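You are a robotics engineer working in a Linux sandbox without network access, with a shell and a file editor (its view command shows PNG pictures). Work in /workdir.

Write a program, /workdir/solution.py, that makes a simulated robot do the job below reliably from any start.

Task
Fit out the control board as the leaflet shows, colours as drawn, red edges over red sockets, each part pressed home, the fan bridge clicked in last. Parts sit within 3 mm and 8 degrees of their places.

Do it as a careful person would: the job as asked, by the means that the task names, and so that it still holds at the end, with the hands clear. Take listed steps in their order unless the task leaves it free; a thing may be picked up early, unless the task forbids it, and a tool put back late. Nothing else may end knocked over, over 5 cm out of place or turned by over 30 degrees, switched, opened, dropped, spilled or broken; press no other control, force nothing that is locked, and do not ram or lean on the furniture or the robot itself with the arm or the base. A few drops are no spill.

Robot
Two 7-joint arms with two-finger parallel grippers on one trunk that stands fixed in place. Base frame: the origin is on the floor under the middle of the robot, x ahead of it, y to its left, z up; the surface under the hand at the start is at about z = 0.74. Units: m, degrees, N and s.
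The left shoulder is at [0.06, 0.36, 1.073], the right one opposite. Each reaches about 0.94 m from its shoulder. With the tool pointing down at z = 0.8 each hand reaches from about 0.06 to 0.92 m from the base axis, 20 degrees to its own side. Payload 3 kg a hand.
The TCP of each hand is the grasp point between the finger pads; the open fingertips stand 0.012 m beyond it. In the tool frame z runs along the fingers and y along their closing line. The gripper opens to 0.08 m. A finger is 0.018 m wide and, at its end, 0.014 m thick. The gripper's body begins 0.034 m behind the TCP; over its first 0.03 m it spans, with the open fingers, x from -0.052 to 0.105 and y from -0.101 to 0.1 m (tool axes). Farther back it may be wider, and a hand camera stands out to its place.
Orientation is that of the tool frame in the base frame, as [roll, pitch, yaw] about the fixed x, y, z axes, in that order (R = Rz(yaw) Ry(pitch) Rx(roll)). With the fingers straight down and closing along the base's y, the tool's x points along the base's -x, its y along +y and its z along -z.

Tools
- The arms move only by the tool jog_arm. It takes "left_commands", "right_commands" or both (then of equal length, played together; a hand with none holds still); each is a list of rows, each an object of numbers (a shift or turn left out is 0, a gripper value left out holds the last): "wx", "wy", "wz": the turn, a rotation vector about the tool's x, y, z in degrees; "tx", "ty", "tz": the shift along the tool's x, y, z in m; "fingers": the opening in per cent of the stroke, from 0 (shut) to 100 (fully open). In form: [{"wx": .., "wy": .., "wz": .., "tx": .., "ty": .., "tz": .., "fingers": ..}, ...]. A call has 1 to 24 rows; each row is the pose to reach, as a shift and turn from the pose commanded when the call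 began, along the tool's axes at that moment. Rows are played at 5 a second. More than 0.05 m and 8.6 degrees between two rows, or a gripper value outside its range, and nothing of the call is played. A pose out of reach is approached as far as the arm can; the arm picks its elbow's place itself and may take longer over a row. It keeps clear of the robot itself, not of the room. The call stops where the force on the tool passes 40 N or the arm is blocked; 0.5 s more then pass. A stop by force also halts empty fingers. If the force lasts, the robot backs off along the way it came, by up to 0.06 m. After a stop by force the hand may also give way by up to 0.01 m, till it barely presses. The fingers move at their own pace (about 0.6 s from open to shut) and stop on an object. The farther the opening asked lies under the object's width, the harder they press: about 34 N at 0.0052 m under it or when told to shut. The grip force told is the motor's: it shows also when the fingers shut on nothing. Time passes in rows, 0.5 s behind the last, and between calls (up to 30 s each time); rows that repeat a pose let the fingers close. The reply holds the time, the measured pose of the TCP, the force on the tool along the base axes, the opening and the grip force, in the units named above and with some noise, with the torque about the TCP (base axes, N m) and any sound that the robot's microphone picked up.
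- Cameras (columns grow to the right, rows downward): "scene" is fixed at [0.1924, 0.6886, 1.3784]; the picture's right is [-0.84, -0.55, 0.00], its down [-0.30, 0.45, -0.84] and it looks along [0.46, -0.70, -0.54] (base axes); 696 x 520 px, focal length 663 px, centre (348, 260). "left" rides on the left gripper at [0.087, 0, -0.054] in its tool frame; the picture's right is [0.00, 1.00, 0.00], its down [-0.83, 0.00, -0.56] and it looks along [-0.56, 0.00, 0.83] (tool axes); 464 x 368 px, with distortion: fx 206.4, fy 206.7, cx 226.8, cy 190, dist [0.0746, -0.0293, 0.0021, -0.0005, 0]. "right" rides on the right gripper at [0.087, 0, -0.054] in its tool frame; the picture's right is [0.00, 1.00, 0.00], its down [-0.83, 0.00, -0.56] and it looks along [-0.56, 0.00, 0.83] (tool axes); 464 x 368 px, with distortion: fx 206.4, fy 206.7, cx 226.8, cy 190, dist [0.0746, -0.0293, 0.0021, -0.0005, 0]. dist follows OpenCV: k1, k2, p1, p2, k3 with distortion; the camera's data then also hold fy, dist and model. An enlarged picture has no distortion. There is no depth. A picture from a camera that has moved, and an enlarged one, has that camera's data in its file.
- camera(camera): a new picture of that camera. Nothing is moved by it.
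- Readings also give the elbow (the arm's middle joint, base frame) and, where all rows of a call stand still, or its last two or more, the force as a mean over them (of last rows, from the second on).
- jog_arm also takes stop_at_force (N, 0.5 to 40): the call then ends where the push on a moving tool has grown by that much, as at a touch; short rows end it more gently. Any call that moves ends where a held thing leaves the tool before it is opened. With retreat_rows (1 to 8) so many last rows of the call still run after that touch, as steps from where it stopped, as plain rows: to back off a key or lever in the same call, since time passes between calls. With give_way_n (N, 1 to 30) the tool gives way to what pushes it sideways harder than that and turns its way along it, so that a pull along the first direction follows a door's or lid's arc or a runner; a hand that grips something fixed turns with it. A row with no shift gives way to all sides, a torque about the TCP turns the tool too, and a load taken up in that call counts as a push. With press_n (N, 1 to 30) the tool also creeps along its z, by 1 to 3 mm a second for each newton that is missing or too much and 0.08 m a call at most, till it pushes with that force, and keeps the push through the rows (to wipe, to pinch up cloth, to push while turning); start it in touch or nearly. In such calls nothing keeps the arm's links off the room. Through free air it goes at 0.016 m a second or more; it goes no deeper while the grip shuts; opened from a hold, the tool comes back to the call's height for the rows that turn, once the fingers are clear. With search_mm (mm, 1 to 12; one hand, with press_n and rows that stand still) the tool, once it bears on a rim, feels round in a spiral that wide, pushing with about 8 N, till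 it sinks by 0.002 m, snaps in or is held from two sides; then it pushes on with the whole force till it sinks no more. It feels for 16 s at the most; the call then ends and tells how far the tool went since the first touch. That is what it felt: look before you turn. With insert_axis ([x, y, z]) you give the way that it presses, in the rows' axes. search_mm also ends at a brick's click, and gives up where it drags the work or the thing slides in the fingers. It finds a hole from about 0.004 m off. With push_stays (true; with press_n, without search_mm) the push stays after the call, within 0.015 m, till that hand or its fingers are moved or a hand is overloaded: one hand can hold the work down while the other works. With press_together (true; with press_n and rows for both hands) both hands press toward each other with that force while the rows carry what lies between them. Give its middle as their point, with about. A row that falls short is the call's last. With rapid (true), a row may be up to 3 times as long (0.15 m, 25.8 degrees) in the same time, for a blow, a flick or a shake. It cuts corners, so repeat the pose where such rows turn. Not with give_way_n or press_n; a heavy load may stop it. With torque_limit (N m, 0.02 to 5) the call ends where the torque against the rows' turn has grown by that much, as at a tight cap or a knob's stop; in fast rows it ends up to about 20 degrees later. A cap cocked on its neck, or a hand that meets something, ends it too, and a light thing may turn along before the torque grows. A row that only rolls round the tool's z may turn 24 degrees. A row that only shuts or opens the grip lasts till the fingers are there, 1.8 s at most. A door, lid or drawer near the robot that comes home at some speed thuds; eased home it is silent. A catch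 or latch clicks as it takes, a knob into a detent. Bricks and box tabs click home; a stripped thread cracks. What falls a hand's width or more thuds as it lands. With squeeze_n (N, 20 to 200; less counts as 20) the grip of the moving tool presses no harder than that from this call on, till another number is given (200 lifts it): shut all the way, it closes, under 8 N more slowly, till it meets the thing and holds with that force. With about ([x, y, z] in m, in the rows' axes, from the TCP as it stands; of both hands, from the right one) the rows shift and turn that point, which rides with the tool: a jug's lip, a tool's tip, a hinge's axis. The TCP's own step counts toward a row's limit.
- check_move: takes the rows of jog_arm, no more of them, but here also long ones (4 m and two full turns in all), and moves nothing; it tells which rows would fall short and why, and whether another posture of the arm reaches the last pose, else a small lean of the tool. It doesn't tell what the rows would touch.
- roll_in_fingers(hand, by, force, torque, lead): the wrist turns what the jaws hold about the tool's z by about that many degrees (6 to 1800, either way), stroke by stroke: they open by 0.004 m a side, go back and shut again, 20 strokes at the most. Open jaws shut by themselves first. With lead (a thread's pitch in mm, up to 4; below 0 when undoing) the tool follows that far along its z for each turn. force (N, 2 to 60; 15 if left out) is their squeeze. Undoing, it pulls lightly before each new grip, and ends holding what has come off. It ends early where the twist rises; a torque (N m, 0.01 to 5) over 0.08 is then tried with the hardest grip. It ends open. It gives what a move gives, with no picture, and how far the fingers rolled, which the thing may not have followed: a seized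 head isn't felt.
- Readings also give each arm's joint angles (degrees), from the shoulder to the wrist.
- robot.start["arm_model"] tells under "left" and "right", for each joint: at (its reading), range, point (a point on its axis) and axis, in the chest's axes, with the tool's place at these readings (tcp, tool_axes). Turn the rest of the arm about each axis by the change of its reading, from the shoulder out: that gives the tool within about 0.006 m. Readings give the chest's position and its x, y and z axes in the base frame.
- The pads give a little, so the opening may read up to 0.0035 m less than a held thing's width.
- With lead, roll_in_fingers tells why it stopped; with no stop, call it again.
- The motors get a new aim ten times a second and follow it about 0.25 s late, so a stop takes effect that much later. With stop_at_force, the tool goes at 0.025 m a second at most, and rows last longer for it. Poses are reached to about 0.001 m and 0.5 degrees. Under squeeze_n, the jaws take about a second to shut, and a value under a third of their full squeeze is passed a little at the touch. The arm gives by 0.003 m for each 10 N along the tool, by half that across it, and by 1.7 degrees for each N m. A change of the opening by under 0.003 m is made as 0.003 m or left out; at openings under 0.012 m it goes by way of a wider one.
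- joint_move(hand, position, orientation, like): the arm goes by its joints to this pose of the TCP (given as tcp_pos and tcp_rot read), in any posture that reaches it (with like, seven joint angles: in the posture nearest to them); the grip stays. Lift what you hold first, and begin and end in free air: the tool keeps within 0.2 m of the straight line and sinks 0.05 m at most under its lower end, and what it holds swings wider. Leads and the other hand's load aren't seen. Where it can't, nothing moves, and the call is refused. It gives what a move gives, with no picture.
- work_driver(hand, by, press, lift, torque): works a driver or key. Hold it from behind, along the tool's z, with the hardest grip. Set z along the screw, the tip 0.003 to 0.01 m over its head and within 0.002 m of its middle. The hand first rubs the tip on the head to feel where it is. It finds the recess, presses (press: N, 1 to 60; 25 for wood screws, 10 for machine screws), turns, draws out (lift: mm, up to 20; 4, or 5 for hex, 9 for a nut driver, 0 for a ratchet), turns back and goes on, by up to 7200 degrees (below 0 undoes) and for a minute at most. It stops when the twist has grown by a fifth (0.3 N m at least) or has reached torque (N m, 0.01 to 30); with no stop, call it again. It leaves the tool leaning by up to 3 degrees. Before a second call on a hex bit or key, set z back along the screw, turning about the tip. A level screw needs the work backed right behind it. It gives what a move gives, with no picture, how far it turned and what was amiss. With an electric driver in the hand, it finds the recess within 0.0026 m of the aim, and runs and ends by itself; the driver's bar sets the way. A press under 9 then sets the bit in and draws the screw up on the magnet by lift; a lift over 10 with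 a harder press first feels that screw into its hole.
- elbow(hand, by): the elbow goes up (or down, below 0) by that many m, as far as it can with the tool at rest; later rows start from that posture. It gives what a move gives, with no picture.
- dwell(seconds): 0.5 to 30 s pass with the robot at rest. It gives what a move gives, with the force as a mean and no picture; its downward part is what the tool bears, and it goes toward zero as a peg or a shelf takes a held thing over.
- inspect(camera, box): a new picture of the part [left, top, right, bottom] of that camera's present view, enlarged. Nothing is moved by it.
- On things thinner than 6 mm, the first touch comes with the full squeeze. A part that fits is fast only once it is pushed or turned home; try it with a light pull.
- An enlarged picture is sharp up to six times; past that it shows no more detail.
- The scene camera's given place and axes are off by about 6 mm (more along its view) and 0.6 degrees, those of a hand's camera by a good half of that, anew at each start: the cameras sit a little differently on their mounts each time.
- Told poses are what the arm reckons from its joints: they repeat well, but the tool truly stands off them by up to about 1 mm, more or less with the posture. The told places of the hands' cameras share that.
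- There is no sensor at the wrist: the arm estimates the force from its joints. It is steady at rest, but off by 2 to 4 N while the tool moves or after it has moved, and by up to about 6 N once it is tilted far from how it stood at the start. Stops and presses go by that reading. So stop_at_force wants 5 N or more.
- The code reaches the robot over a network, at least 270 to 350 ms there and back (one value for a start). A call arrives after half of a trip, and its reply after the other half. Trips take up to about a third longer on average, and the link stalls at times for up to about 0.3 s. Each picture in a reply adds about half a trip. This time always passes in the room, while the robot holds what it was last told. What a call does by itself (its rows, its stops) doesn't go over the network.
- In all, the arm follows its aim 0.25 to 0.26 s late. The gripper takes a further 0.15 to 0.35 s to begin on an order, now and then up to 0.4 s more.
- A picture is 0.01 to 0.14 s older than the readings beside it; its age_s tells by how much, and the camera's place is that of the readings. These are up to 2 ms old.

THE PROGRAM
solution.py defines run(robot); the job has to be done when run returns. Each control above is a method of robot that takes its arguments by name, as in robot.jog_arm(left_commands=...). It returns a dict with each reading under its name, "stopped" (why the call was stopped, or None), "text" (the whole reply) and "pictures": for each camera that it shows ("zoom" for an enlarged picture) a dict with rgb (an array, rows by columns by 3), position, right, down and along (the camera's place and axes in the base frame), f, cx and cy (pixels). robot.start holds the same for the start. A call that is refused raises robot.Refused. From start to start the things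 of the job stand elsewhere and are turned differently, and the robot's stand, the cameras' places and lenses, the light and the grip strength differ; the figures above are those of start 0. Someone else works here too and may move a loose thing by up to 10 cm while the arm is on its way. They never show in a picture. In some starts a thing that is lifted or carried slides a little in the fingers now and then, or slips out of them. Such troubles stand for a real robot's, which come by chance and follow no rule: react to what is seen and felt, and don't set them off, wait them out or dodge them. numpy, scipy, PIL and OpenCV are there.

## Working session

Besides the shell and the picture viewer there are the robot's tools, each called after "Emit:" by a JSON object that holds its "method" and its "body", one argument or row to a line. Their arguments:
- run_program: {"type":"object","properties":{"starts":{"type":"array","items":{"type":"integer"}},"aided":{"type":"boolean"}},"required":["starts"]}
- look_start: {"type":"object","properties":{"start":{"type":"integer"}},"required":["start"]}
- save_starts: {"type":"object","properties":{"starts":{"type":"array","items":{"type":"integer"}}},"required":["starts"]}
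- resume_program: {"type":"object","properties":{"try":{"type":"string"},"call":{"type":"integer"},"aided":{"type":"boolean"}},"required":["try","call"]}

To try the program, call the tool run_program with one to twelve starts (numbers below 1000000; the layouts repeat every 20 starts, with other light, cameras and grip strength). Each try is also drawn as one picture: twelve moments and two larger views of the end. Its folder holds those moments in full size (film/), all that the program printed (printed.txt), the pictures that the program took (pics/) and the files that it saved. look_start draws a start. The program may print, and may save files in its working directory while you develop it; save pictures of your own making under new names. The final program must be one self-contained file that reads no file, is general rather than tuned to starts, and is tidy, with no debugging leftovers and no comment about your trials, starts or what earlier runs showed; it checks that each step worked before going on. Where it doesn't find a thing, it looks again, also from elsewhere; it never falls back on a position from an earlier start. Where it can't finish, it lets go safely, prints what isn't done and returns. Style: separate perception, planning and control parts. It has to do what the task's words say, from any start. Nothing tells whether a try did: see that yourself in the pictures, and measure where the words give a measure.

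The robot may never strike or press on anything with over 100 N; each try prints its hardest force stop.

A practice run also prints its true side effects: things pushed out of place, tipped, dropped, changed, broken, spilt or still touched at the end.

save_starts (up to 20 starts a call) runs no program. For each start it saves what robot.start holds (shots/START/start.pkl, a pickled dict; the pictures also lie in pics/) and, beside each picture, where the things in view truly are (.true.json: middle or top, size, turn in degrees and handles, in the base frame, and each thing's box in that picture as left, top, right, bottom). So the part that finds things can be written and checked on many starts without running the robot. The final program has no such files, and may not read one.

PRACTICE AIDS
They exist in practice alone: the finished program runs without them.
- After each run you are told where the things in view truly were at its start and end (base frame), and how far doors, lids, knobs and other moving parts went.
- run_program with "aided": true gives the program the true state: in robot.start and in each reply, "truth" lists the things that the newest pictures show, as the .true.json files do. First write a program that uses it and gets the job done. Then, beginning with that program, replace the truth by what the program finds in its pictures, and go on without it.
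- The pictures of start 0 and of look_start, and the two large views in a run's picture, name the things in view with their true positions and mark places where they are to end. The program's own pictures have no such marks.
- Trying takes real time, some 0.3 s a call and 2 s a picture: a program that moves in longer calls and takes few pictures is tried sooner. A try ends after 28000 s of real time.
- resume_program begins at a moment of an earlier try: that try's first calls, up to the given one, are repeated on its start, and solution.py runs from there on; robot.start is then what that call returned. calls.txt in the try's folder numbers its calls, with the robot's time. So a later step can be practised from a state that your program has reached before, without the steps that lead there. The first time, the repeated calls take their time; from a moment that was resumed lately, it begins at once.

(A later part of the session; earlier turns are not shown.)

```bash
cd /workdir; cat src/50_body.py src/52_scout.py src/54_fitter.py
```

```text
# ======================================================================================
# Control: readings and plain moves
# ======================================================================================

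@dataclass
class Load:
    """What a hand holds, and the opening that it read when it took hold."""
    kind: Kind
    grip: Grip
    reading: float
    tries: int = 0


class Body:
    def __init__(self, robot):
        self.robot, self.reading = robot, robot.start
        chest = pose(robot.start["chest position"], np.transpose(robot.start["chest axes"]))
        self.arms = {hand: Arm(robot.start["arm_model"][hand], chest) for hand in HANDS}
        self.offsets = dict.fromkeys(HANDS, np.eye(4))
        self.loads = dict.fromkeys(HANDS)

    def told(self, hand):
        return pose(self.reading[f"{hand}_tcp_pos"], turn("xyz", self.reading[f"{hand}_tcp_rot"]))

    def tool(self, hand):
        """The tool's pose in the frame of its camera's pictures."""
        return self.told(hand) @ self.offsets[hand]

    def posture(self, hand):
        return np.radians(self.reading[f"{hand}_joint angles"])

    def width(self, hand):
        return self.reading[f"{hand}_width"]

    def held(self, hand):
        """The pose of the part in a hand."""
        return self.tool(hand) @ inverse(self.loads[hand].grip.tool)

    def picture(self, hand, point, size, correction):
        if point is None:
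            picture = self.robot.camera(camera=hand)["pictures"][hand]
        else:
            lens = self.robot.start["pictures"][hand]
            x, y, depth = apply(inverse(self.tool(hand) @ MOUNT @ correction), point)
            whole = np.array(np.shape(lens["rgb"])[1::-1])
            half = whole / 2 * np.clip(lens["f"] * size / depth / whole[1], 0.17, 1)
            middle = np.array([x, y]) / depth * lens["f"] * (1 + lens["dist"][0] * (x * x + y * y) / depth ** 2)
            middle = np.clip(middle + [lens["cx"], lens["cy"]], half, whole - half)
            corners = np.rint(np.r_[middle - half, middle + half]).astype(int).tolist()
            picture = self.robot.inspect(camera=hand, box=corners)["pictures"]["zoom"]
        camera = pose(picture["position"], axes(picture["down"], picture["along"]))
        self.offsets[hand] = inverse(self.told(hand)) @ camera @ inverse(MOUNT)
        return picture

    def play(self, hand, rows, **options):
        """Plays rows; tells whether they ran to their end."""
        try:
            self.reading = self.robot.jog_arm(**{f"{hand}_commands": rows}, **options)
        except self.robot.Refused as refusal:
            raise Trouble(f"a move of the {hand} hand was refused: {refusal}") from None
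        return not self.reading["stopped"]

    def jog(self, hand, target, opening=None, pace=0.04, **options):
        """Moves the tool straight to a pose, at most pace metres a row; tells whether it got there."""
        step = step_of(inverse(self.tool(hand)) @ target)
        step[3:] = np.degrees(step[3:])
        count = min(24, int(max(np.linalg.norm(step[:3]) / pace, np.linalg.norm(step[3:]) / 7)) + 1)
        rows = [dict(zip(("tx", "ty", "tz", "wx", "wy", "wz"), (step * (n + 1) / count).tolist())) for n in range(count)]
        if opening is not None:
            rows = [dict(row, fingers=min(100.0, 100 * opening / STROKE)) for row in rows]
        return self.play(hand, rows, **options) and distance(self.tool(hand)[:3, 3], target[:3, 3]) < 4 * MM

    def set_fingers(self, hand, opening):
        self.play(hand, [{"fingers": min(100.0, 100 * opening / STROKE)}] * 2)

    def press(self, hand, direction, force, **options):
        """Pushes along a direction of the base frame till the force is reached; tells whether something clicked home."""
        along = (direction @ self.tool(hand)[:3, :3]).tolist()
        self.play(hand, [{"tz": 0.0}] * 8, press_n=force, insert_axis=along, **options)
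        return any(line.startswith("heard") and ("snap" in line or "click" in line) for line in self.reading["text"].splitlines())

    def swing(self, hand, posture):
        """Goes to a posture by the joints; tells whether it got there."""
        target = self.arms[hand].forward(posture)[0][0]
        orientation = Rotation.from_matrix(target[:3, :3]).as_euler("xyz", degrees=True)
        try:
            self.reading = self.robot.joint_move(hand=hand, position=target[:3, 3].tolist(),
                                                 orientation=orientation.tolist(), like=np.degrees(posture).tolist())
        except self.robot.Refused:
            return False
        return not self.reading["stopped"]


# ======================================================================================
# Control: getting about and looking round
# ======================================================================================

class Scout:
    """Carries the hands from place to place, and their cameras to whatever has to be found."""

    def __init__(self, robot):
        self.body, self.scene = Body(robot), Scene()
        self.eyes, self.planner = Eyes(self.body, self.scene), Planner(self.body.arms, self.scene)
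        for hand in HANDS:
            self.eyes.balances[hand] = white_balance(View(robot.start["pictures"][hand]))
        self.surveys, self.unsure = 0, True

    def check_load(self, hand):
        load = self.body.loads[hand]
        if load and self.body.width(hand) < load.reading - min(4 * MM, 0.5 * load.reading):
            if self.body.width(hand) < 2 * MM:
                self.body.loads[hand], self.unsure = None, True
                raise Trouble(f"the {load.kind.name} slipped out of the fingers")
            load.reading = self.body.width(hand)

    def travel(self, hand, posture):
        body, other = self.body, OTHER[hand]
        limbs = self.planner.limbs(other, body.posture(other), body.width(other))
        limbs += [part_at(body.loads[other].kind, body.held(other))] if body.loads[other] else []
        for attempt in range(3):
            routes = self.planner.routes(hand, body.posture(hand), posture, body.width(hand), body.loads[hand], limbs)
            stops = next(itertools.islice(routes, attempt, None), None)
            arrived = stops is not None and all(body.swing(hand, stop) for stop in stops)
            self.check_load(hand)
            if arrived:
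                return
        raise Trouble(f"no free way for the {hand} hand")

    def rest(self, hand):
        if np.abs(self.body.posture(hand) - self.planner.rests[hand]).max() > 0.25:
            self.travel(hand, self.planner.rests[hand])

    def go_alone(self, hand, posture):
        self.rest(OTHER[hand])
        self.travel(hand, posture)

    def open_wide(self, hand):
        if self.body.loads[hand] is None and self.body.width(hand) < 0.9 * STROKE:
            self.body.set_fingers(hand, STROKE)

    def look_at(self, hand, point, ways, size=None, known=()):
        """A picture of a point, taken in the first of the ways that is free."""
        found = self.planner.viewpoints(hand, point, ways)
        if not found:
            raise Trouble("no place to look from")
        self.go_alone(hand, found[0][0])
        self.open_wide(hand)
        return self.eyes.look(hand, None if size is None else point, size, known)

    def over_board(self, x, y):
        return apply(self.scene.board.frame, [x, y, 0.035])

    def find_board(self):
        for hand in HANDS:
            self.rest(hand)
        for hand, x, y in (("right", 0.59, -0.1), ("left", 0.59, 0.12), ("right", 0.68, -0.25), ("left", 0.5, 0)):
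            view = self.look_at(hand, np.array([x, y, TABLE]), [(0, 0, 0.44)])
            frame, clearness = find_board([view])
            if clearness > 0.4:
                self.scene.board = Thing(board_shape(), frame)
                self.eyes.place_leaflet([view])
                return
        raise Trouble("the board is nowhere to be seen")

    def calibrate(self, hand):
        """Finds how the hand's camera sits, from the board's level top and the hand's own pads."""
        board, levels = self.scene.board, []
        for yaw in (-70, 70):
            view = self.look_at(hand, self.over_board(0, -0.01), [(yaw, 0, 0.22), (yaw * 0.7, 0, 0.27)], 0.2)
            frame, seen = fit_shape([view], board.shape, find_board([view], board.frame)[0], (20, 12, 8, 5, 3, 2))
            if edge_support([view], board.shape, seen)[0] > 0.7 and angle_between(frame[:3, 2], UP) < 2:
                levels.append((view, frame))
        for tilt in (10, 25, 0):
            tool = pose([0.45, SIDE[hand] * 0.38, 1.03], turn("y", tilt) @ DOWN)
            self.travel(hand, self.planner.stances(hand, [tool], [])[0].posture)
            views, openings = [], []
            for opening, size in ((0.012, 0.04), (0.04, 0.064), (STROKE, 0.095)):
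                self.body.set_fingers(hand, opening)
                views.append(self.eyes.plain(hand, self.body.tool(hand)[:3, 3], size))
                openings.append(self.body.width(hand))
            correction = calibrate_camera(views, openings, levels)
            if correction is not None:
                self.eyes.corrections[hand] = correction
                return
        raise Trouble(f"the {hand} camera does not show its own finger pads")

    def read_board(self):
        """Measures the board, and gives the socket for each step."""
        for yaw in (0, 12, -12):
            view = self.look_at("right", self.over_board(0, 0), [(yaw, 12, 0.22), (yaw, 5, 0.27)], 0.2)
            frame = self.eyes.fit_board([view], (24, 16, 10, 6, 4, 3, 2))
            if frame is not None:
                self.scene.board.frame = frame
                sockets = self.eyes.read_board(view)
                self.scene.board.frame = pose([*frame[:2, 3], TABLE], axes(frame[:3, 1], UP))
                return sockets
        raise Trouble("the board could not be measured")

    def wide_views(self):
        """Pictures of the whole table top; each survey takes them from other places."""
        yaw, aside = ((0, 0), (30, 0.05), (-30, -0.05), (60, -0.1), (-60, 0.1))[self.surveys % 5]
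        views = {}
        for hand, name, x, y, tilt, away in (("left", "left", -0.26, 0.08, 10, 0.32), ("left", "left", -0.26, -0.08, 10, 0.32),
                                             ("right", "middle", 0, -0.04, 0, 0.38), ("right", "middle", 0, 0.06, 0, 0.33),
                                             ("right", "right", 0.26, 0.08, 10, 0.32), ("right", "right", 0.26, -0.08, 10, 0.32)):
            ways = [(yaw, tilt, away), (yaw, tilt, away + 0.06), (0, 0, away + 0.06)]
            if self.planner.viewpoints(hand, self.over_board(x + aside, y), ways):
                views.setdefault(name, []).append(self.look_at(hand, self.over_board(x + aside, y), ways))
        return views

    def examine(self, point, kinds):
        """Looks closely at a place from two sides; gives the part that lies there, or None."""
        away, size = (0.22, 0.19) if kinds == [BRIDGE] else (0.17, 0.06)
        yaws = np.roll([-35, 35, 0, -70, 70, -110, 110], -2 * self.surveys)
        ways = [(yaw, tilt, away + farther) for tilt, farther in ((0, 0), (15, 0.03), (-10, 0.08)) for yaw in yaws]
        for hand in sorted(HANDS, key=lambda hand: SIDE[hand] * (self.scene.board.frame[1, 3] - point[1])):
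            found = self.planner.viewpoints(hand, point, ways)
            views = []
            for posture, _ in found[:1] + [way for way in found if abs(way[1] - found[0][1]) > 50][:1]:
                self.go_alone(hand, posture)
                self.open_wide(hand)
                views.append(self.eyes.look(hand, point, size, self.scene.things()))
                if not patches_toward(views[-1], point, size / 2):
                    return None
            if views:
                return self.eyes.identify(views, point, kinds)
        return None

    def missing(self):
        """The kinds of the parts that are not accounted for."""
        kinds = list(STEPS)
        for thing in self.scene.loose + self.scene.seated + [load for load in self.body.loads.values() if load]:
            kinds.remove(thing.kind)
        return kinds

    def follow_up(self, views):
        """Examines what the views show and nothing known accounts for, while a part is missing."""
        scene, tried = self.scene, []
        for view in views:
            self.eyes.note(view, scene.things())
        while self.missing() and len(tried) < 30:
            patches = [patch for view in views for patch in sightings(view) if scene.on_table(patch.point)
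                       and (patch.vivid > 15e-6 or not scene.on_board(patch.point))
                       and all(distance(patch.point, point) > 0.012 for point in tried)]
            if not patches:
                break
            patch = max(patches, key=lambda patch: (patch.vivid > 15e-6, patch.point[1] < scene.board.frame[1, 3],
                                                    patch.vivid))
            large = patch.length > 0.06 and patch.areas[ORANGE] > 600e-6
            kinds = [kind for kind in set(self.missing()) if (kind is BRIDGE) == large]
            tried.append(patch.point)
            raised = 0.012 * large + PCB_TOP * MM * scene.on_board(patch.point)
            part = self.examine(patch.point + raised * UP, kinds) if kinds else None
            if part:
                scene.loose.append(part)
                for view in views:
                    self.eyes.note(view, [part])

    def survey(self):
        """Looks the table over, then the board, and measures every part there that is not known yet."""
        named = self.wide_views()
        views = sum(named.values(), [])
        self.eyes.place_leaflet(named.get("middle", []))
        self.eyes.place_holders(named)
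        self.scene.loose = [part for part in self.scene.loose if still_there(views, part)]
        self.follow_up(views)
        for hand in HANDS:
            ways = [(yaw * SIDE[hand], 15, away) for yaw in np.roll([40, -20, 70], self.surveys) for away in (0.27, 0.33)]
            point = self.over_board(-0.05 * SIDE[hand], 0.01)
            if self.missing() and self.planner.viewpoints(hand, point, ways):
                self.follow_up([self.look_at(hand, point, ways, 0.22)])
        self.surveys, self.unsure = self.surveys + 1, False


# ======================================================================================
# Control: picking up, handing over and seating
# ======================================================================================

LAST_LOOK = 0.035
TOUCH = 9


class Fitter(Scout):
    def measure_load(self, hand, known=()):
        """Sees how the part really sits between the fingers; gives the picture."""
        load, expected = self.body.loads[hand], self.body.held(hand)
        middle = apply(expected, load.kind.shape.centre)
        view = self.eyes.look(hand, None if load.kind is BRIDGE else middle, 0.05, known)
        tool = self.body.tool(hand)
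        match = self.eyes.in_hand(load.kind, view, tool, tool @ inverse(load.grip.tool))
        if match is None:
            raise Trouble(f"the {load.kind.name} does not show between the fingers")
        load.grip = Grip(inverse(match.frame) @ tool, load.grip.width)
        return view

    def close_on(self, hand, kind, frame, grip):
        """Goes down round a part, feeling for anything in the way, and takes hold of it."""
        body, start = self.body, self.body.tool(hand)
        if body.jog(hand, frame @ grip.tool, stop_at_force=TOUCH):
            body.set_fingers(hand, 0)
            if grip.width * 0.4 < body.width(hand) < grip.opening - MM:
                body.loads[hand] = Load(kind, Grip(inverse(frame) @ body.tool(hand), grip.width), body.width(hand))
                return
            body.set_fingers(hand, grip.opening)
        body.jog(hand, backed(start, LAST_LOOK))
        self.planner.failed.append(frame @ grip.tool)
        raise Trouble(f"the {hand} hand got no hold of the {kind.name}")

    def pick_up(self, part, pick):
        body, hand, kind = self.body, pick.stance.hand, part.kind
        self.go_alone(hand, pick.stance.hover)
        body.jog(hand, backed(pick.stance.tool, LAST_LOOK), pick.grip.opening)
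        view = self.eyes.look(hand, None if kind is BRIDGE else part.middle, 0.06, self.scene.things(part))
        match = self.eyes.confirm(kind, view, part.frame, np.array([1.5, 1.5, 0.5]) * MM, 1.5)
        self.scene.loose.remove(part)
        self.unsure = True
        if match is None:
            body.jog(hand, backed(pick.stance.tool, HOVER))
            raise Trouble(f"the {kind.name} is no longer where it was")
        frame = match.frame
        body.jog(hand, backed(frame @ pick.grip.tool, 0.022))
        self.close_on(hand, kind, frame, pick.grip)
        self.unsure = False
        body.jog(hand, shifted(body.tool(hand), 0.015 * UP), pace=0.005)
        body.jog(hand, shifted(body.tool(hand), 0.025 * UP), pace=0.013)
        self.check_load(hand)
        self.measure_load(hand, self.scene.things())

    def pass_over(self, meeting):
        body, giver, taker, top = self.body, meeting.giver.hand, meeting.taker.hand, meeting.top
        load = body.loads[giver]
        for posture in self.planner.beneath(meeting.giver, body.posture(giver), load) + [meeting.giver.posture]:
            self.go_alone(giver, posture)
        body.set_fingers(taker, top.opening)
        self.travel(taker, meeting.taker.hover)
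        body.jog(taker, backed(body.held(giver) @ top.tool, LAST_LOOK))
        self.check_load(giver)
        view = self.eyes.look(taker, apply(body.held(giver), load.kind.shape.centre), 0.055, self.scene.things())
        match = self.eyes.confirm(load.kind, view, body.held(giver), 1.2 * MM, 1.0)
        if match is None:
            body.jog(taker, backed(body.tool(taker), LAST_LOOK))
            self.planner.failed.append(meeting.taker.tool)
            self.rest(taker)
            self.measure_load(giver, self.scene.things())
            raise Trouble(f"the {load.kind.name} did not sit in the {giver} hand as expected")
        body.jog(taker, backed(match.frame @ top.tool, 0.022))
        self.close_on(taker, load.kind, match.frame, top)
        body.loads[giver] = None
        body.set_fingers(giver, load.grip.opening)
        body.jog(giver, backed(body.tool(giver), HOVER), pace=0.015)
        self.check_load(taker)
        self.rest(giver)
        self.measure_load(taker, self.scene.things())

    def put_down(self, hand):
        body, load = self.body, self.body.loads[hand]
        stance = self.planner.putting_down(hand, load.kind, load.grip)
        if stance is None:
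            raise Trouble(f"no place to put the {load.kind.name} down")
        self.go_alone(hand, stance.hover)
        body.jog(hand, shifted(stance.tool, 0.012 * UP), pace=0.02)
        self.check_load(hand)
        body.jog(hand, shifted(stance.tool, -0.5 * MM * UP), pace=0.002, stop_at_force=6)
        middle = apply(body.held(hand), load.kind.shape.centre)
        self.let_go(hand, load.grip.opening + 6 * MM)
        part = self.examine(middle, [load.kind])
        self.unsure = part is None
        if part:
            self.scene.loose.append(part)

    def let_go(self, hand, opening):
        self.body.loads[hand] = None
        self.body.set_fingers(hand, opening)
        self.body.jog(hand, backed(self.body.tool(hand), HOVER), pace=0.015)

    def sits(self, hand, kind, seat):
        """Whether a look from where the hand is shows the part in its place."""
        middle = apply(seat, kind.shape.centre)
        view = self.eyes.look(hand, None if kind is BRIDGE else middle, 0.06, self.scene.things())
        match = self.eyes.confirm(kind, view, seat, np.array([0.7, 0.7, 1.5]) * MM, 2)
        return match is not None and in_place(match.frame, seat)

    def seat(self, stance, socket):
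        """Sets the held part into its socket and presses it home."""
        body, hand = self.body, stance.hand
        load = body.loads[hand]
        kind, depth = load.kind, -load.kind.shape.low[2]
        self.go_alone(hand, stance.hover)
        body.jog(hand, shifted(stance.tool, (depth + 0.014) * UP), pace=0.02)
        self.check_load(hand)
        self.measure_load(hand, self.scene.things())
        view = self.eyes.look(hand, None, None, self.scene.seated)
        view.block(kind.shape, body.held(hand))
        board = self.eyes.fit_board([view], (16, 10, 8, 5, 4, 3, 2, 2))
        as_seen = np.eye(4) if board is None else board @ inverse(self.scene.board.frame)
        seat = as_seen @ min(self.planner.seats(kind, socket), key=lambda seat: angle_of(inverse(seat) @ body.held(hand)))
        if angle_of(inverse(seat) @ body.held(hand)) > 12:
            body.jog(hand, shifted(body.tool(hand), 0.04 * UP), pace=0.02)
            raise Trouble(f"the {kind.name} has turned in the fingers")
        above = shifted(seat @ load.grip.tool, (depth + 0.004) * UP)
        body.jog(hand, above, pace=0.01)
        self.check_load(hand)
        clicked = body.press(hand, -UP, 25 if load.tries == 1 else 30, search_mm=3)
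        if not clicked and distance(body.held(hand)[:3, 3], seat[:3, 3]) < 3 * MM:
            clicked = body.press(hand, -UP, 30)
        if not clicked:
            body.jog(hand, shifted(body.tool(hand), (depth + 0.006) * UP), pace=0.003)
            body.jog(hand, shifted(above, 0.04 * UP), pace=0.02)
            self.check_load(hand)
            self.measure_load(hand, self.scene.things())
            raise Trouble(f"the {kind.name} did not click home")
        self.let_go(hand, load.grip.opening - 2 * MM)
        if not self.sits(hand, kind, seat):
            for posture, _ in self.planner.viewpoints(hand, seat[:3, 3], [(yaw, 0, 0.2) for yaw in (0, 50, -50)]):
                self.travel(hand, posture)
                self.open_wide(hand)
                if self.sits(hand, kind, seat):
                    break
            else:
                self.unsure = True
                raise Trouble(f"the {kind.name} clicked, but does not show in its place")
        self.scene.seated.append(part_at(kind, inverse(as_seen) @ seat))

    def fetch(self, kind, socket):
        """Picks up the part of this kind that lies best."""
        if self.unsure:
            self.survey()
        picks = [(part, self.planner.pick(part, socket)) for part in self.scene.loose if part.kind is kind]
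        picks = [(part, pick) for part, pick in picks if pick]
        if not picks:
            self.unsure = True
            raise Trouble(f"no {kind.name} is within reach")
        self.pick_up(*max(picks, key=lambda pair: pair[1].merit))

    def advance(self, kind, socket):
        """Does the next thing that brings a part of this kind toward its socket."""
        hand = next((hand for hand in HANDS if self.body.loads[hand]), None)
        if hand is None:
            return self.fetch(kind, socket)
        load = self.body.loads[hand]
        load.tries += 1
        if load.tries <= 3:
            stance = self.planner.seating(hand, kind, load.grip, socket)
            if stance:
                return self.seat(stance, socket)
            meeting = self.planner.handover(hand, kind, load.grip, socket)
            if meeting:
                return self.pass_over(meeting)
        return self.put_down(hand)

    def fit(self, kind, socket):
        """Carries out one step of the leaflet."""
        done, troubles = len(self.scene.seated), 0
        for _ in range(40):
            try:
                self.advance(kind, socket)
            except Trouble as trouble:
                print(f"{trouble}; trying again")
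                troubles += 1
            if len(self.scene.seated) > done:
                return
            if troubles == 12:
                break
        raise Trouble(f"the {kind.name} could not be fitted")

    def withdraw(self):
        """Lays down what is still held, and takes both hands away from the work."""
        for action in (self.put_down, self.rest):
            for hand in HANDS:
                try:
                    if action == self.rest or self.body.loads[hand]:
                        action(hand)
                except Trouble as trouble:
                    print(trouble)


# ======================================================================================
# The job
# ======================================================================================

def run(robot):
    fitter = Fitter(robot)
    try:
        fitter.find_board()
        for hand in HANDS:
            fitter.calibrate(hand)
        for kind, socket in zip(STEPS, fitter.read_board()):
            fitter.fit(kind, socket)
    except Trouble as trouble:
        print(f"Stopped: {trouble}")
    fitter.withdraw()
    undone = [kind.name for kind in STEPS[len(fitter.scene.seated):]]
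    print(f"Not fitted: {', '.join(undone)}" if undone else "All parts are fitted.")
```

```bash
cd /workdir; cat dev/dbg.py; echo ------; cat dev/ck.py; echo ------; cat dev/t23.py; echo -----; cat dev/t24.py; echo ----; cat dev/t25.py; ls runs; cat /tmp/sub.py; cat dev/lg.sh
```

```text
# ---- dev instrumentation ----
import pickle,time,os,traceback
np.set_printoptions(precision=2,suppress=True,linewidth=220)
_LOG=open('log.txt','w'); _N=[0]; _T0=time.time(); _B=[None]
def log(*a):
    print('%6.1f'%(_B[0].reading['time'] if _B[0] else 0),*a,file=_LOG); _LOG.flush()
def _ov(views,items,name):
    ims=[]
    for k,v in enumerate(views):
        s=1.5; im=cv2.resize(np.clip(v.rgb[:,:,::-1]*255,0,255).astype(np.uint8),None,fx=s,fy=s,interpolation=cv2.INTER_CUBIC)
        for sh,T,col in items:
            T=T[k] if isinstance(T,list) else T
            for p in outline(v,sh.fine,T,3/s,0,True)[1]:
                q=(p+0.5)*s-0.5; im[int(round(q[1])),int(round(q[0]))]=col
        ims.append(cv2.resize(im[::-1,::-1],(696,552)))
    _N[0]+=1; f='o%03d_%s'%(_N[0],name); cv2.imwrite(f+'.jpg',np.hstack(ims),[1,92]); return f
def _pv(views): return [dict(rgb=(v.rgb*200).astype(np.uint8),f=v.f,centre=v.centre,told=v.told,camera=v.camera,open=v.open.astype(np.uint8),expected=np.packbits(v.expected>0),hidden=[(s.boxes,T) for s,T in v.hidden_by]) for v in views]
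def _d(A,B):
    s=step_of(inverse(A)@B); return '%s %s'%((s[:3]*1000).round(1),np.degrees(s[3:]).round(1))
def _wrap(cls,name,after=None,before=None):
    f=getattr(cls,name)
    def g(self,*a,**k):
        if before: before(self,*a,**k)
        r=f(self,*a,**k)
        if after: after(self,r,*a,**k)
        return r
    setattr(cls,name,g)
def _init(self,r,*a): _B[0]=self
_wrap(Body,'__init__',_init)
def _play(self,r,hand,rows,**o):
    t=self.reading['text']; extra=t[:t.find('time:')].strip()
    L=[l.replace('it sank and bears again, or is held from two sides','sank').replace('; the commanded pose is now the measured one','').replace('tool went since the first touch','went')[:150] for l in t.split('\n') if l and not l.startswith(('left_','right_','chest','time')) and 'joints allow' not in l and 'head pan' not in l and not l.startswith('truth')]
    if L and 'press_n' not in o: log('   play',hand,{k:v for k,v in o.items() if k!='insert_axis'},L,self.reading[hand+'_contact_force'])
_wrap(Body,'play',_play)
def _jog(self,r,hand,target,*a,**k):
    if not r: log('   jog short',hand,_d(target,self.tool(hand)))
_wrap(Body,'jog',_jog)
_wrap(Body,'set_fingers',lambda self,r,hand,o: o==0 and log('   shut',hand,self.width(hand)))
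def _swing(self,r,hand,p):
    e=np.degrees(np.abs(self.posture(hand)-p).max())
    if not r or e>12: log('   swing',hand,r,'%.0f'%e,np.degrees(p).round(),self.reading['stopped'])
_wrap(Body,'swing',_swing)
_TN={'blue':'stepper driver','gold':'stepper driver','radi':'radio module','rela':'relay','term':'terminal plug','red ':'blade fuse','yell':'blade fuse','firm':'firmware stick','fan ':'fan bridge'}
_TR=[None]
def _truth(kind,frame):
    if not _TR[0]: return ''
    c=apply(frame,kind.shape.centre); L=[t for t in _TR[0] if t['name']==_TN[kind.name[:4]] and 'centre' in t]
    if not L: return 'T none'
    t=min(L,key=lambda t:distance(t['centre'],c)); return 'T err %s tilt %s/%.0f'%(((c-t['centre'])*1000).round(1),t.get('tilt',0),angle_between(frame[:3,2],UP))
def _report(what,self,r,kind,view,frame,a):
    m=r or self.finders[kind].rate([view],frame,[frame])
    f=_ov([view],[(kind.shape,frame,(255,0,255))]+([(kind.shape,m.seen,(255,255,0))] if r else []),what)
    pickle.dump((_pv([view]),kind.name,frame,a,{}),open(f+'.pkl','wb'))
    log('  '+what,'OK' if r else 'FAIL',f[:4],'s%.2f c%.2f'%(m.support,m.colour),_d(frame,m.frame),_truth(kind,m.frame))
_wrap(Eyes,'confirm',lambda self,r,kind,view,frame,*a: _report('conf',self,r,kind,view,frame,a))
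_wrap(Eyes,'in_hand',lambda self,r,kind,view,tool,frame: _report('hand',self,r,kind,view,frame,(tool,)))
def _ident(self,r,views,near,kinds):
    f=_ov(views,[(r.shape,r.frame,(255,255,0))] if r else [],'id')
    pickle.dump((_pv(views),near,[k.name for k in kinds]),open(f+'.pkl','wb'))
    log('  identify',f,r and r.kind.name,r and (apply(inverse(self.scene.board.frame),r.middle)*1000).round(),r and (_truth(r.kind,r.frame) or 'tilt %.0f'%angle_between(r.frame[:3,2],UP)))
_wrap(Eyes,'identify',_ident)
def _fb(self,r,views,reaches):
    T=self.scene.board.frame if r is None else r
    log('  board',_ov(views,[(self.scene.board.shape,T,(255,255,0))],'board'),r is not None and _d(self.scene.board.frame,r),'s%.2f'%edge_support(views,self.scene.board.shape,[T]*len(views))[0])
_wrap(Eyes,'fit_board',_fb)
_wrap(Scout,'calibrate',lambda self,r,hand: log('calib',hand,_d(np.eye(4),self.eyes.corrections[hand])))
_wrap(Scout,'read_board',lambda self,r: log('sockets',r,self.scene.board.frame[:3,3]*1000))
_wrap(Scout,'survey',lambda self,r: log('surveyed; missing',[k.name for k in self.missing()],'holders',len(self.scene.holders),'leaflet',(apply(inverse(self.scene.board.frame),self.scene.leaflet.frame[:3,3])*1000).round()),lambda self: log('SURVEY',self.surveys))
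_wrap(Fitter,'pick_up',None,lambda self,part,p: log('PICK',part.kind.name,p.stance.hand,'w%.1f lean%.0f own%.0f m%.2f'%(p.grip.width*1000,lean_of(p.stance.tool),lean_of(p.grip.tool),p.merit),'at',(p.grip.tool[:3,3]*1000).round(1),'close',p.grip.tool[:3,1]))
_wrap(Fitter,'pass_over',None,lambda self,m: log('PASS',m.giver.hand,'top w%.1f tip%.1f close%s m%.2f z%.2f'%(m.top.width*1000,(m.top.tool[2,3]-FINGERTIP)*1000,m.top.tool[:3,1],m.top.merit,m.giver.tool[2,3])))
_wrap(Fitter,'put_down',None,lambda self,h: log('PUT',h))
_wrap(Fitter,'seat',None,lambda self,s,n,*a: log('SEAT',s.hand,n))
_wrap(Fitter,'close_on',lambda self,r,h,*a: log('  closed',h,self.body.width(h),self.body.reading[h+'_grip_force'],self.body.reading[h+'_contact_force']))
_F=[None]; _SEAT=[None]
_wrap(Scout,'__init__',lambda self,r,*a: _F.__setitem__(0,self))
_wrap(Fitter,'seat',None,lambda self,s,n,*a: _SEAT.__setitem__(0,n))
def _press(self,r,hand,d,force,**o):
    if self.loads[hand]:
        seat=min(_F[0].planner.seats(self.loads[hand].kind,_SEAT[0]),key=lambda T:angle_of(inverse(T)@self.held(hand)))
        log('  press','CLICK' if r else 'NOCLICK',force,list(o),_d(seat,self.held(hand)),self.width(hand))
_wrap(Body,'press',_press)
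def _where(hand): return (apply(inverse(_F[0].scene.board.frame),_B[0].tool(hand)[:3,3])*1000).round()
_cl=Scout.check_load
def _check(self,hand):
    try: _cl(self,hand)
    except Trouble: log('  SLIP at',_where(hand)); raise
Scout.check_load=_check
_sw=Body.swing
def _swing2(self,hand,p):
    a,t=self.tool(hand),self.reading['time']; r=_sw(self,hand,p)
    if self.loads[hand]: print('%6.1f'%self.reading['time'],hand,_where(hand),'%.0f mm %.0f deg %.1f s'%(distance(a[:3,3],self.tool(hand)[:3,3])*1000,angle_of(inverse(a)@self.tool(hand)),self.reading['time']-t),file=_CL,flush=True)
    return r
_CL=open('carry.txt','w'); Body.swing=_swing2
_K={k.name:k for k in STEPS}
def _st(t): return None if t is None else (t.shape.boxes if t.kind is None else None,t.frame,t.kind and t.kind.name)
def _ut(d): return None if d is None else (Thing(Shape(d[0]),d[1]) if d[2] is None else part_at(_K[d[2]],d[1]))
def _save(self,*a,**k):
    b,sc=self.body,self.scene
    d=dict(start=dict(b.robot.start),corr=self.eyes.corrections,bal=self.eyes.balances,off=b.offsets,
      loads={h:l and (l.kind.name,l.grip.tool,l.grip.width,l.reading) for h,l in b.loads.items()},
      board=_st(sc.board),leaflet=_st(sc.leaflet),holders=[_st(t) for t in sc.holders],loose=[_st(t) for t in sc.loose],seated=[_st(t) for t in sc.seated],sockets=_SOCK[0],unsure=self.unsure,surveys=self.surveys)
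    f='st_%06.1f.pkl'%b.reading['time']; pickle.dump(d,open(f,'wb'))
_SOCK=[None]
_wrap(Scout,'read_board',lambda self,r: _SOCK.__setitem__(0,r))
_wrap(Fitter,'advance',None,_save)
class _Proxy:
    def __init__(self,robot,start): self._r=robot; self.start=start
    def __getattr__(self,n):
        f=getattr(self._r,n)
        if n=='Refused': return f
        def g(**k):
            try:
                r=f(**k)
                if r.get('truth') and r.get('pictures'): _TR[0]=r['truth']['things'] if isinstance(r['truth'],dict) else r['truth']
                if n=='joint_move' and 'heard' in r['text']: log('   swing',[l for l in r['text'].split('\n') if 'heard' in l])
                return r
            except self._r.Refused as e: log('   REFUSED',str(e)[:300]); raise
        return g
def restore(robot,f):
    d=pickle.load(open('/workdir/runs/'+f,'rb')); self=Fitter(_Proxy(robot,d['start'])); b,sc=self.body,self.scene
    b.reading=robot.dwell(seconds=0.5); self.eyes.corrections,self.eyes.balances,b.offsets=d['corr'],d['bal'],d['off']
    b.loads={h:l and Load(_K[l[0]],Grip(l[1],l[2]),l[3]) for h,l in d['loads'].items()}
    sc.board,sc.leaflet=_ut(d['board']),_ut(d['leaflet']); sc.holders,sc.loose,sc.seated=([_ut(t) for t in d[k]] for k in ('holders','loose','seated'))
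    self.unsure,self.surveys=d.get('unsure',False),d.get('surveys',1)
    _SOCK[0]=d['sockets']; return self,d['sockets']
_print=print
_run=run
def run(robot):
    global print
    def print(*a,**k):
        if not k: log('PRINT',*a)
        _print(*a,**k)
    try: _run(_Proxy(robot,robot.start))
    except Exception: log(traceback.format_exc()); raise
    log('END real %.0f'%(time.time()-_T0))
------
from dv import *
KN={k.name:k for k in STEPS}
def _ut(d): return None if d is None else (Thing(Shape(d[0]),d[1]) if d[2] is None else part_at(KN[d[2]],d[1]))
def ck(run,t):
    f=min(glob.glob(f'../runs/{run}/st_*.pkl'),key=lambda f:abs(float(f.split('st_')[-1][:-4])-t)); d=pickle.load(open(f,'rb')); st=d['start']
    chest=pose(st['chest position'],np.transpose(st['chest axes'])); arms={h:Arm(st['arm_model'][h],chest) for h in HANDS}
    sc=Scene(_ut(d['board']),_ut(d['leaflet']),*([_ut(t) for t in d[k]] for k in ('holders','loose','seated')))
    loads={h:l and Load(KN[l[0]],Grip(l[1],l[2]),l[3]) for h,l in d['loads'].items()}
    return Planner(arms,sc),sc,loads,d
def where(sc,p): return (apply(inverse(sc.board.frame),p)*1000).round()
def unview(d):
    v=View.__new__(View); v.rgb=d['rgb'].astype(np.float32)/200; v.f,v.centre,v.told,v.camera=d['f'],d['centre'],d['told'],d['camera']
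    v.open=d['open'].astype(np.float32); v.size=np.array(v.rgb.shape[1::-1]); v.colours=colour_maps(cv2.GaussianBlur(v.rgb,(0,0),0.8))
    v.expected=np.unpackbits(d['expected'])[:v.colours.size].reshape(v.colours.shape).astype(np.float32); v.hidden_by=[(Shape(b),T) for b,T in d['hidden']]; v._blurred={}
    return v
def dd(A,B):
    s=step_of(inverse(A)@B); return '%s %s'%((s[:3]*1000).round(1),np.degrees(s[3:]).round(1))
def ov(v,items,s=1.5):
    im=cv2.resize(img(v),None,fx=s,fy=s,interpolation=cv2.INTER_CUBIC)
    for sh,T,col in items:
        for p in outline(v,sh.fine,T,3/s,0,True)[1]:
            q=(p+0.5)*s-0.5; cv2.circle(im,(int(round(q[0])),int(round(q[1]))),1,col,-1)
    return cv2.resize(im[::-1,::-1],(696,552),interpolation=cv2.INTER_AREA)
------
from t22 import *
def one(c):
    v,k,frame,args,true=get(c); t=time.time()
    if c['what']=='hand': m=E.in_hand(k,v,args[0],frame)
    else:
        tool=[T for s,T in v.hidden_by if len(s.boxes)==6][-1]; m=E.in_hand(k,v,tool,frame,False)
    c=dict(c,name=k.name[:8],t=time.time()-t)
    if m: c.update(nerr=apply(m.frame,k.shape.centre)-true,ns=m.support,ntilt=angle_between(m.frame[:3,2],UP),nd=step_of(inverse(frame)@m.frame))
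    return c
if __name__=='__main__':
    C=[c for c in cases('../runs/01[67]_*/log.txt') if c['what']=='hand' or c['stage']=='PASS']
    R=Pool(2).map(one,C,4); pickle.dump(R,open('/tmp/R.pkl','wb'))
-----
from t22 import *
R=pickle.load(open('/tmp/R.pkl','rb')); med={r:np.median([c['err'] for c in R if c['run']==r],0) for r in {c['run'] for c in R}}
print(len(R),'time',np.mean([c['t'] for c in R]),max(c['t'] for c in R)); no=nn=0
for c in R:
    eo=np.linalg.norm(c['err']-med[c['run']])*1000 if c['ok'] else 99; en=np.linalg.norm(c['nerr']-med[c['run']])*1000 if 'nerr' in c else 99
    bo=eo>3.3 or abs(c['tilt']-c['mine'])>5; bn=en>3.3 or abs(c['tilt']-c.get('ntilt',0))>5; no+=bo; nn+=bn
    if bn: print(c['run'][1:3],c['run'][9:],c['o'],c['what'],c['stage'],c['name'],'old s%.2f e%.1f new s%.2f e%.1f'%(c['s'],eo,c.get('ns',0),en),'tilt',c['tilt'],c['mine'],round(c.get('ntilt',-1)))
print('bad old',no,'new',nn)
----
from t22 import *
R=pickle.load(open('/tmp/R.pkl','rb')); ims=[]
for a in sys.argv[1:]:
    r,s,o=a.split(','); c=[c for c in R if c['run']==f'0{r}_start{s}' and c['o']==o][0]; v,k,frame,args,true=get(c); F=E.finders[k]
    old=frame@twist(c['d']); new=frame@twist(c['nd']) if 'nd' in c else frame
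    print(a,[(round(m.support,2),round(m.colour,2),round(m.score,3)) for m in (F.rate([v],T,[T]) for T in (old,new))],(inverse(v.camera)@new-inverse(v.camera)@old)[:3,3]*1000)
    ims.append(cv2.resize(ov(v,[(k.shape,new,(255,0,255)),(k.shape,old,(0,255,255))],2)[40:-40,110:-110],None,fx=0.9,fy=0.9))
cv2.imwrite('../v/a.png',np.vstack([np.hstack(ims[i:i+3]) for i in range(0,len(ims),3)]))
002_start0
003_start0
004_start0
005_start1
006_start0
006_start10
006_start2
006_start3
006_start4
006_start5
006_start6
006_start7
006_start8
006_start9
007_start4
008_start11
008_start12
008_start13
008_start14
008_start15
008_start16
008_start17
008_start18
008_start19
009_start0
010_start0
010_start4
010_start7
011_start0
011_start4
012_start0
012_start4
013_start4
014_start4
015_start0
015_start4
015_start5
015_start8
016_start12
016_start4
016_start5
016_start7
016_start8
016_start9
017_start10
017_start13
017_start14
017_start15
017_start16
017_start17
017_start18
017_start19
017_start2
017_start3
017_start6
018_start10
019_start13
def sub(f,a,b):
    s=open(f).read(); assert s.count(a)==1,(f,a,s.count(a)); open(f,'w').write(s.replace(a,b))
def cut(f,a,b,new):
    s=open(f).read(); i=s.index(a); j=s.index(b,i+1) if b else len(s); open(f,'w').write(s[:i]+new+s[j:])
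#!/bin/bash
# lg.sh RUN from to : compact log
awk -v a=${2:-0} -v b=${3:-1e9} '($1+0>=a && $1+0<=b) || $1+0==0' /workdir/runs/$1/log.txt | sed -E "s/\"(left|right) joints allow[^\"]*\",? ?//; s/it sank and bears again.*one/sank/; s/blue stepper driver/blue/; s/gold stepper driver/gold/; s/tool went since the first touch/went/" | grep -v "} \[\] " | grep -v "shut " | cut -c1-${4:-200}
```

```bash
cd /workdir; cat dev/t22.py; cat dev/dv.py; cat dev/t21.py; cat dev/t8.py; ls dev; cat dev/xr.py
```

```text
# offline regression of in_hand / confirm against logged truth
from ck import *
import re
from multiprocessing import Pool
E=Eyes(None,None)
def cases(pat):
    out=[]
    for f in sorted(glob.glob(pat)):
        run=f.split('/')[2]; stage=''
        for l in open(f):
            m=re.search(r' (PICK|PASS|SEAT|PUT|closed|press)',l)
            if m: stage=m.group(1) if m.group(1)!='closed' else stage+'+'
            m=re.search(r'(hand|conf) (OK|FAIL) (o\d\d\d) s(\S+) c(\S+) \[(.*?)\] \[(.*?)\] T err \[(.*?)\] tilt (\d+)/(\d+)',l)
            if m:
                g=m.groups(); n=lambda s:np.array(s.split(),float)
                out.append(dict(run=run,what=g[0],ok=g[1]=='OK',o=g[2],s=float(g[3]),c=float(g[4]),d=np.r_[n(g[5])*MM,np.radians(n(g[6]))],err=n(g[7])*MM,tilt=int(g[8]),mine=int(g[9]),stage=stage))
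    return out
def get(c):
    vs,name,frame,args,_=pickle.load(open(f"../runs/{c['run']}/{c['o']}_{c['what']}.pkl",'rb')); k=KN[name]
    return unview(vs[0]),k,frame,args,apply(frame@twist(c['d']),k.shape.centre)-c['err']
if __name__=='__main__':
    C=cases('../runs/01[67]_*/log.txt'); print(len(C))
    for c in C:
        if c['ok'] and (np.linalg.norm(c['d'][:3])>2.8*MM or np.degrees(np.linalg.norm(c['d'][3:]))>5 or np.linalg.norm(c['err'])>4*MM):
            print(c['run'][1:3],c['run'][9:],c['o'],c['what'],c['stage'],get(c)[1].name[:8],'s%.2f'%c['s'],(c['d'][:3]*1000).round(),np.degrees(c['d'][3:]).round(),'err',(c['err']*1000).round(),c['tilt'],c['mine'])
import pickle,glob,sys,time
from sol import *
np.set_printoptions(precision=2,suppress=True,linewidth=200)
def load(f,corr=None,bal=(1,1,1)):
    r=pickle.load(open(f,'rb')); p=list(r['pictures'].values())[0]
    v=View(p,corr,bal); v.rep=r; v.name=f.split('/')[-1][:-4]
    if 'tool' in r: v.tool=pose(*r['tool'])
    return v
def img(v): return np.clip(v.rgb[:,:,::-1]*255,0,255).astype(np.uint8).copy()
def rect(v,T,xr,yr,z,s=5,grid=10):
    xs=np.arange(xr[0],xr[1],1/s); ys=np.arange(yr[1],yr[0],-1/s)
    P=np.stack(list(np.meshgrid(xs,ys))+[np.full((len(ys),len(xs)),z)],-1)*MM
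    im=cv2.remap(img(v),v.pixels(P,T).astype(np.float32),None,cv2.INTER_CUBIC)
    o=im.copy()
    for x in np.arange(np.ceil(xr[0]/grid)*grid,xr[1],grid):
        u=int((x-xr[0])*s); cv2.line(o,(u,0),(u,len(ys)),(255,255,0),1); cv2.putText(im,'%d'%x,(u,10),0,0.35,(0,255,255),1)
    for y in np.arange(np.ceil(yr[0]/grid)*grid,yr[1],grid):
        u=int((yr[1]-y)*s); cv2.line(o,(0,u),(len(xs),u),(255,255,0),1); cv2.putText(im,'%d'%y,(0,u),0,0.35,(0,255,255),1)
    return cv2.addWeighted(im,0.75,o,0.25,0)
def overlay(v,items,s=1.5,im=None,col=(255,255,0)):
    im=cv2.resize(img(v),None,fx=s,fy=s,interpolation=cv2.INTER_CUBIC) if im is None else im
    for sh,T in items:
        for p in outline(v,sh.fine,T,3/s,0,True)[1]:
            q=(p+0.5)*s-0.5; im[int(round(q[1])),int(round(q[0]))]=col
    return im
def tile(ims,cols,out,rot=True,names=None):
    h=max(i.shape[0] for i in ims); w=max(i.shape[1] for i in ims)
    W=np.zeros((h*((len(ims)+cols-1)//cols),w*cols,3),np.uint8)
    for k,i in enumerate(ims):
        i=(i[::-1,::-1] if rot else i).copy()
        if names: cv2.putText(i,str(names[k]),(3,12),0,0.42,(0,0,0),3); cv2.putText(i,str(names[k]),(3,12),0,0.42,(0,255,255),1)
        W[k//cols*h:k//cols*h+i.shape[0],k%cols*w:k%cols*w+i.shape[1]]=i
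    cv2.imwrite('/workdir/v/'+out+'.png',W)
def unpv(L):
    out=[]
    for d in L:
        T=d['told']; v=View(dict(rgb=d['rgb'],f=d['f'],cx=d['centre'][0]+.5,cy=d['centre'][1]+.5,position=T[:3,3],down=T[:3,1],along=T[:3,2]),inverse(T)@d['camera'],[255/200]*3)
        v.open=d['open'].astype(np.float32); v.expected=np.unpackbits(d['expected'])[:v.expected.size].reshape(v.expected.shape).astype(np.float32); v.hidden_by=[(Shape(b),F) for b,F in d['hidden']]; out.append(v)
    return out
import json
def loadpng(f,corr=None,bal=(1,1,1)):
    p=json.load(open(f[:-4]+'.json')); p['rgb']=cv2.imread(f)[:,:,::-1].copy()
    return View(p,corr,bal)
from ck import *
E=Eyes(None,None)
for f in sys.argv[1:]:
    vs,near,kinds=pickle.load(open('../runs/'+f+'_id.pkl','rb')); V=[unview(v) for v in vs]
    for F in E.finders.values():
        def rf(*a,F=F,**k):
            m=Finder.refine(F,*a,**k); print('   s%.2f c%.2f sc%.3f tilt %.0f low %.0f'%(m.support,m.colour,m.score,angle_between(m.frame[:3,2],UP),(apply(m.frame,F.shape.corners)[:,2].min()-TABLE)*1000),end=';'); return m
        F.refine=rf
    t=time.time(); r=E.identify(V,near,[KN[k] for k in kinds]); print('\n',f,kinds,r and angle_between(r.frame[:3,2],UP),time.time()-t)
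from dv import *
from multiprocessing import Pool
cal=pickle.load(open('calib1.pkl','rb')); cal0=pickle.load(open('calib0.pkl','rb'))
KK={'stepper driver':[BLUE_DRIVER,GOLD_DRIVER],'terminal plug':[PLUG],'relay':[RELAY],'blade fuse':[RED_FUSE,YELLOW_FUSE],'firmware stick':[STICK],'radio module':[RADIO],'fan bridge':[BRIDGE]}
FF={k:Finder(k.shape) for ks in KK.values() for k in ks}
BS=board_shape((RED,GOLD))
def balance(v):
    p=v.rgb.reshape(-1,3); s=1-p.min(1)/(p.max(1)+1e-3); p=p[(s<0.3)&(p.max(1)>0.3)]; m=np.median(p,0); return m.mean()/m
def one(s):
    cv2.setNumThreads(1); out=[]
    bal={h:balance(load(f'../data/{s}/{h}_side0.pkl')) for h in HANDS}
    for f in sorted(glob.glob(f'../data/{s}/p??_0.pkl')):
        r=pickle.load(open(f,'rb')); t=r['thing']; h=r['hand']
        vs=[load(g,cal[s,h],bal[h]) for g in (f,f.replace('_0.pkl','_1.pkl'))]
        for v in vs: v.expect(BS,cal0[s,h][1],1.5*MM,False); v.block(fingers(0.08),v.told@inverse(MOUNT))
        ks=KK[t['name']]; k=max(ks,key=lambda k:sum((v.colours[120:250,170:290,k.colour]*(1-v.expected[120:250,170:290,k.colour])).sum() for v in vs)*(3 if k.colour==BLUE else 1))
        t0=time.time(); m=FF[k].search(vs,np.array(t['centre'])+np.random.uniform(-4,4,3)*MM)
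        e=(apply(m.frame,k.shape.centre)-t['centre'])*1000; tilt=angle_between(m.frame[:3,2],UP)
        out.append((s,f[-9:-6],k.name,t['tilt'],tilt,e,m.support,m.colour,m.frame,time.time()-t0,[overlay(v,[(k.shape,T)],0.6) for v,T in zip(vs,m.seen)]))
    return out
if __name__=='__main__':
    R=[o for oo in Pool(2).map(one,range(20)) for o in oo]; pickle.dump([r[:10] for r in R],open('parts.pkl','wb'))
    for n in sorted(set(r[2] for r in R)):
        Q=[r for r in R if r[2]==n]; print(n,len(Q),'tilt err',np.percentile([abs(r[3]-r[4]) for r in Q],[50,90,100]),'pos',np.percentile([np.linalg.norm(r[5]) for r in Q],[50,90,100]),'sup',np.percentile([r[6] for r in Q],[0,10,50]),'col',np.percentile([r[7] for r in Q],[0,10,50]),'t %.1f'%np.mean([r[9] for r in Q]))
    bad=sorted(R,key=lambda r:-(abs(r[3]-r[4])/4+np.linalg.norm(r[5])/4+max(0,0.6-r[6])*6))[:12]
    tile([i for r in bad for i in r[10]],6,'a',names=[x for r in bad for x in (f'{r[0]} {r[1]} {r[3]} {r[4]:.0f}',f'{np.linalg.norm(r[5]):.1f} s{r[6]:.2f} c{r[7]:.2f}')])
a1.py
a14.py
a2.py
board_fit.pkl
build.sh
calib0.pkl
calib1.pkl
ck.py
dbg.py
dv.py
e1.py
e2.py
e3.py
e4.py
e5.py
e6.py
ident.pkl
lg.sh
m_board.py
m_board2.py
m_pad.py
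m_parts.py
metro.py
o12.txt
parts.pkl
sol.py
t1.py
t10.py
t11.py
t12.py
t13.py
t14.py
t15.py
t16.py
t17.py
t18.py
t19.py
t2.py
t20.py
t21.py
t22.py
t23.py
t24.py
t25.py
t3.py
t4.py
t5.py
t6.py
t7.py
t8.py
t9.py
tile.py
x1.py
x2.py
x3.py
xbase.py
xr.py
def _run(robot):
    fitter,sockets=restore(robot,open('/workdir/dev/resume.txt').read().strip())
    try:
        for kind,socket in list(zip(STEPS,sockets))[len(fitter.scene.seated):][:_COUNT]: fitter.fit(kind,socket)
    except Trouble as t: print('Stopped',t)
    fitter.withdraw()
_COUNT=12
```

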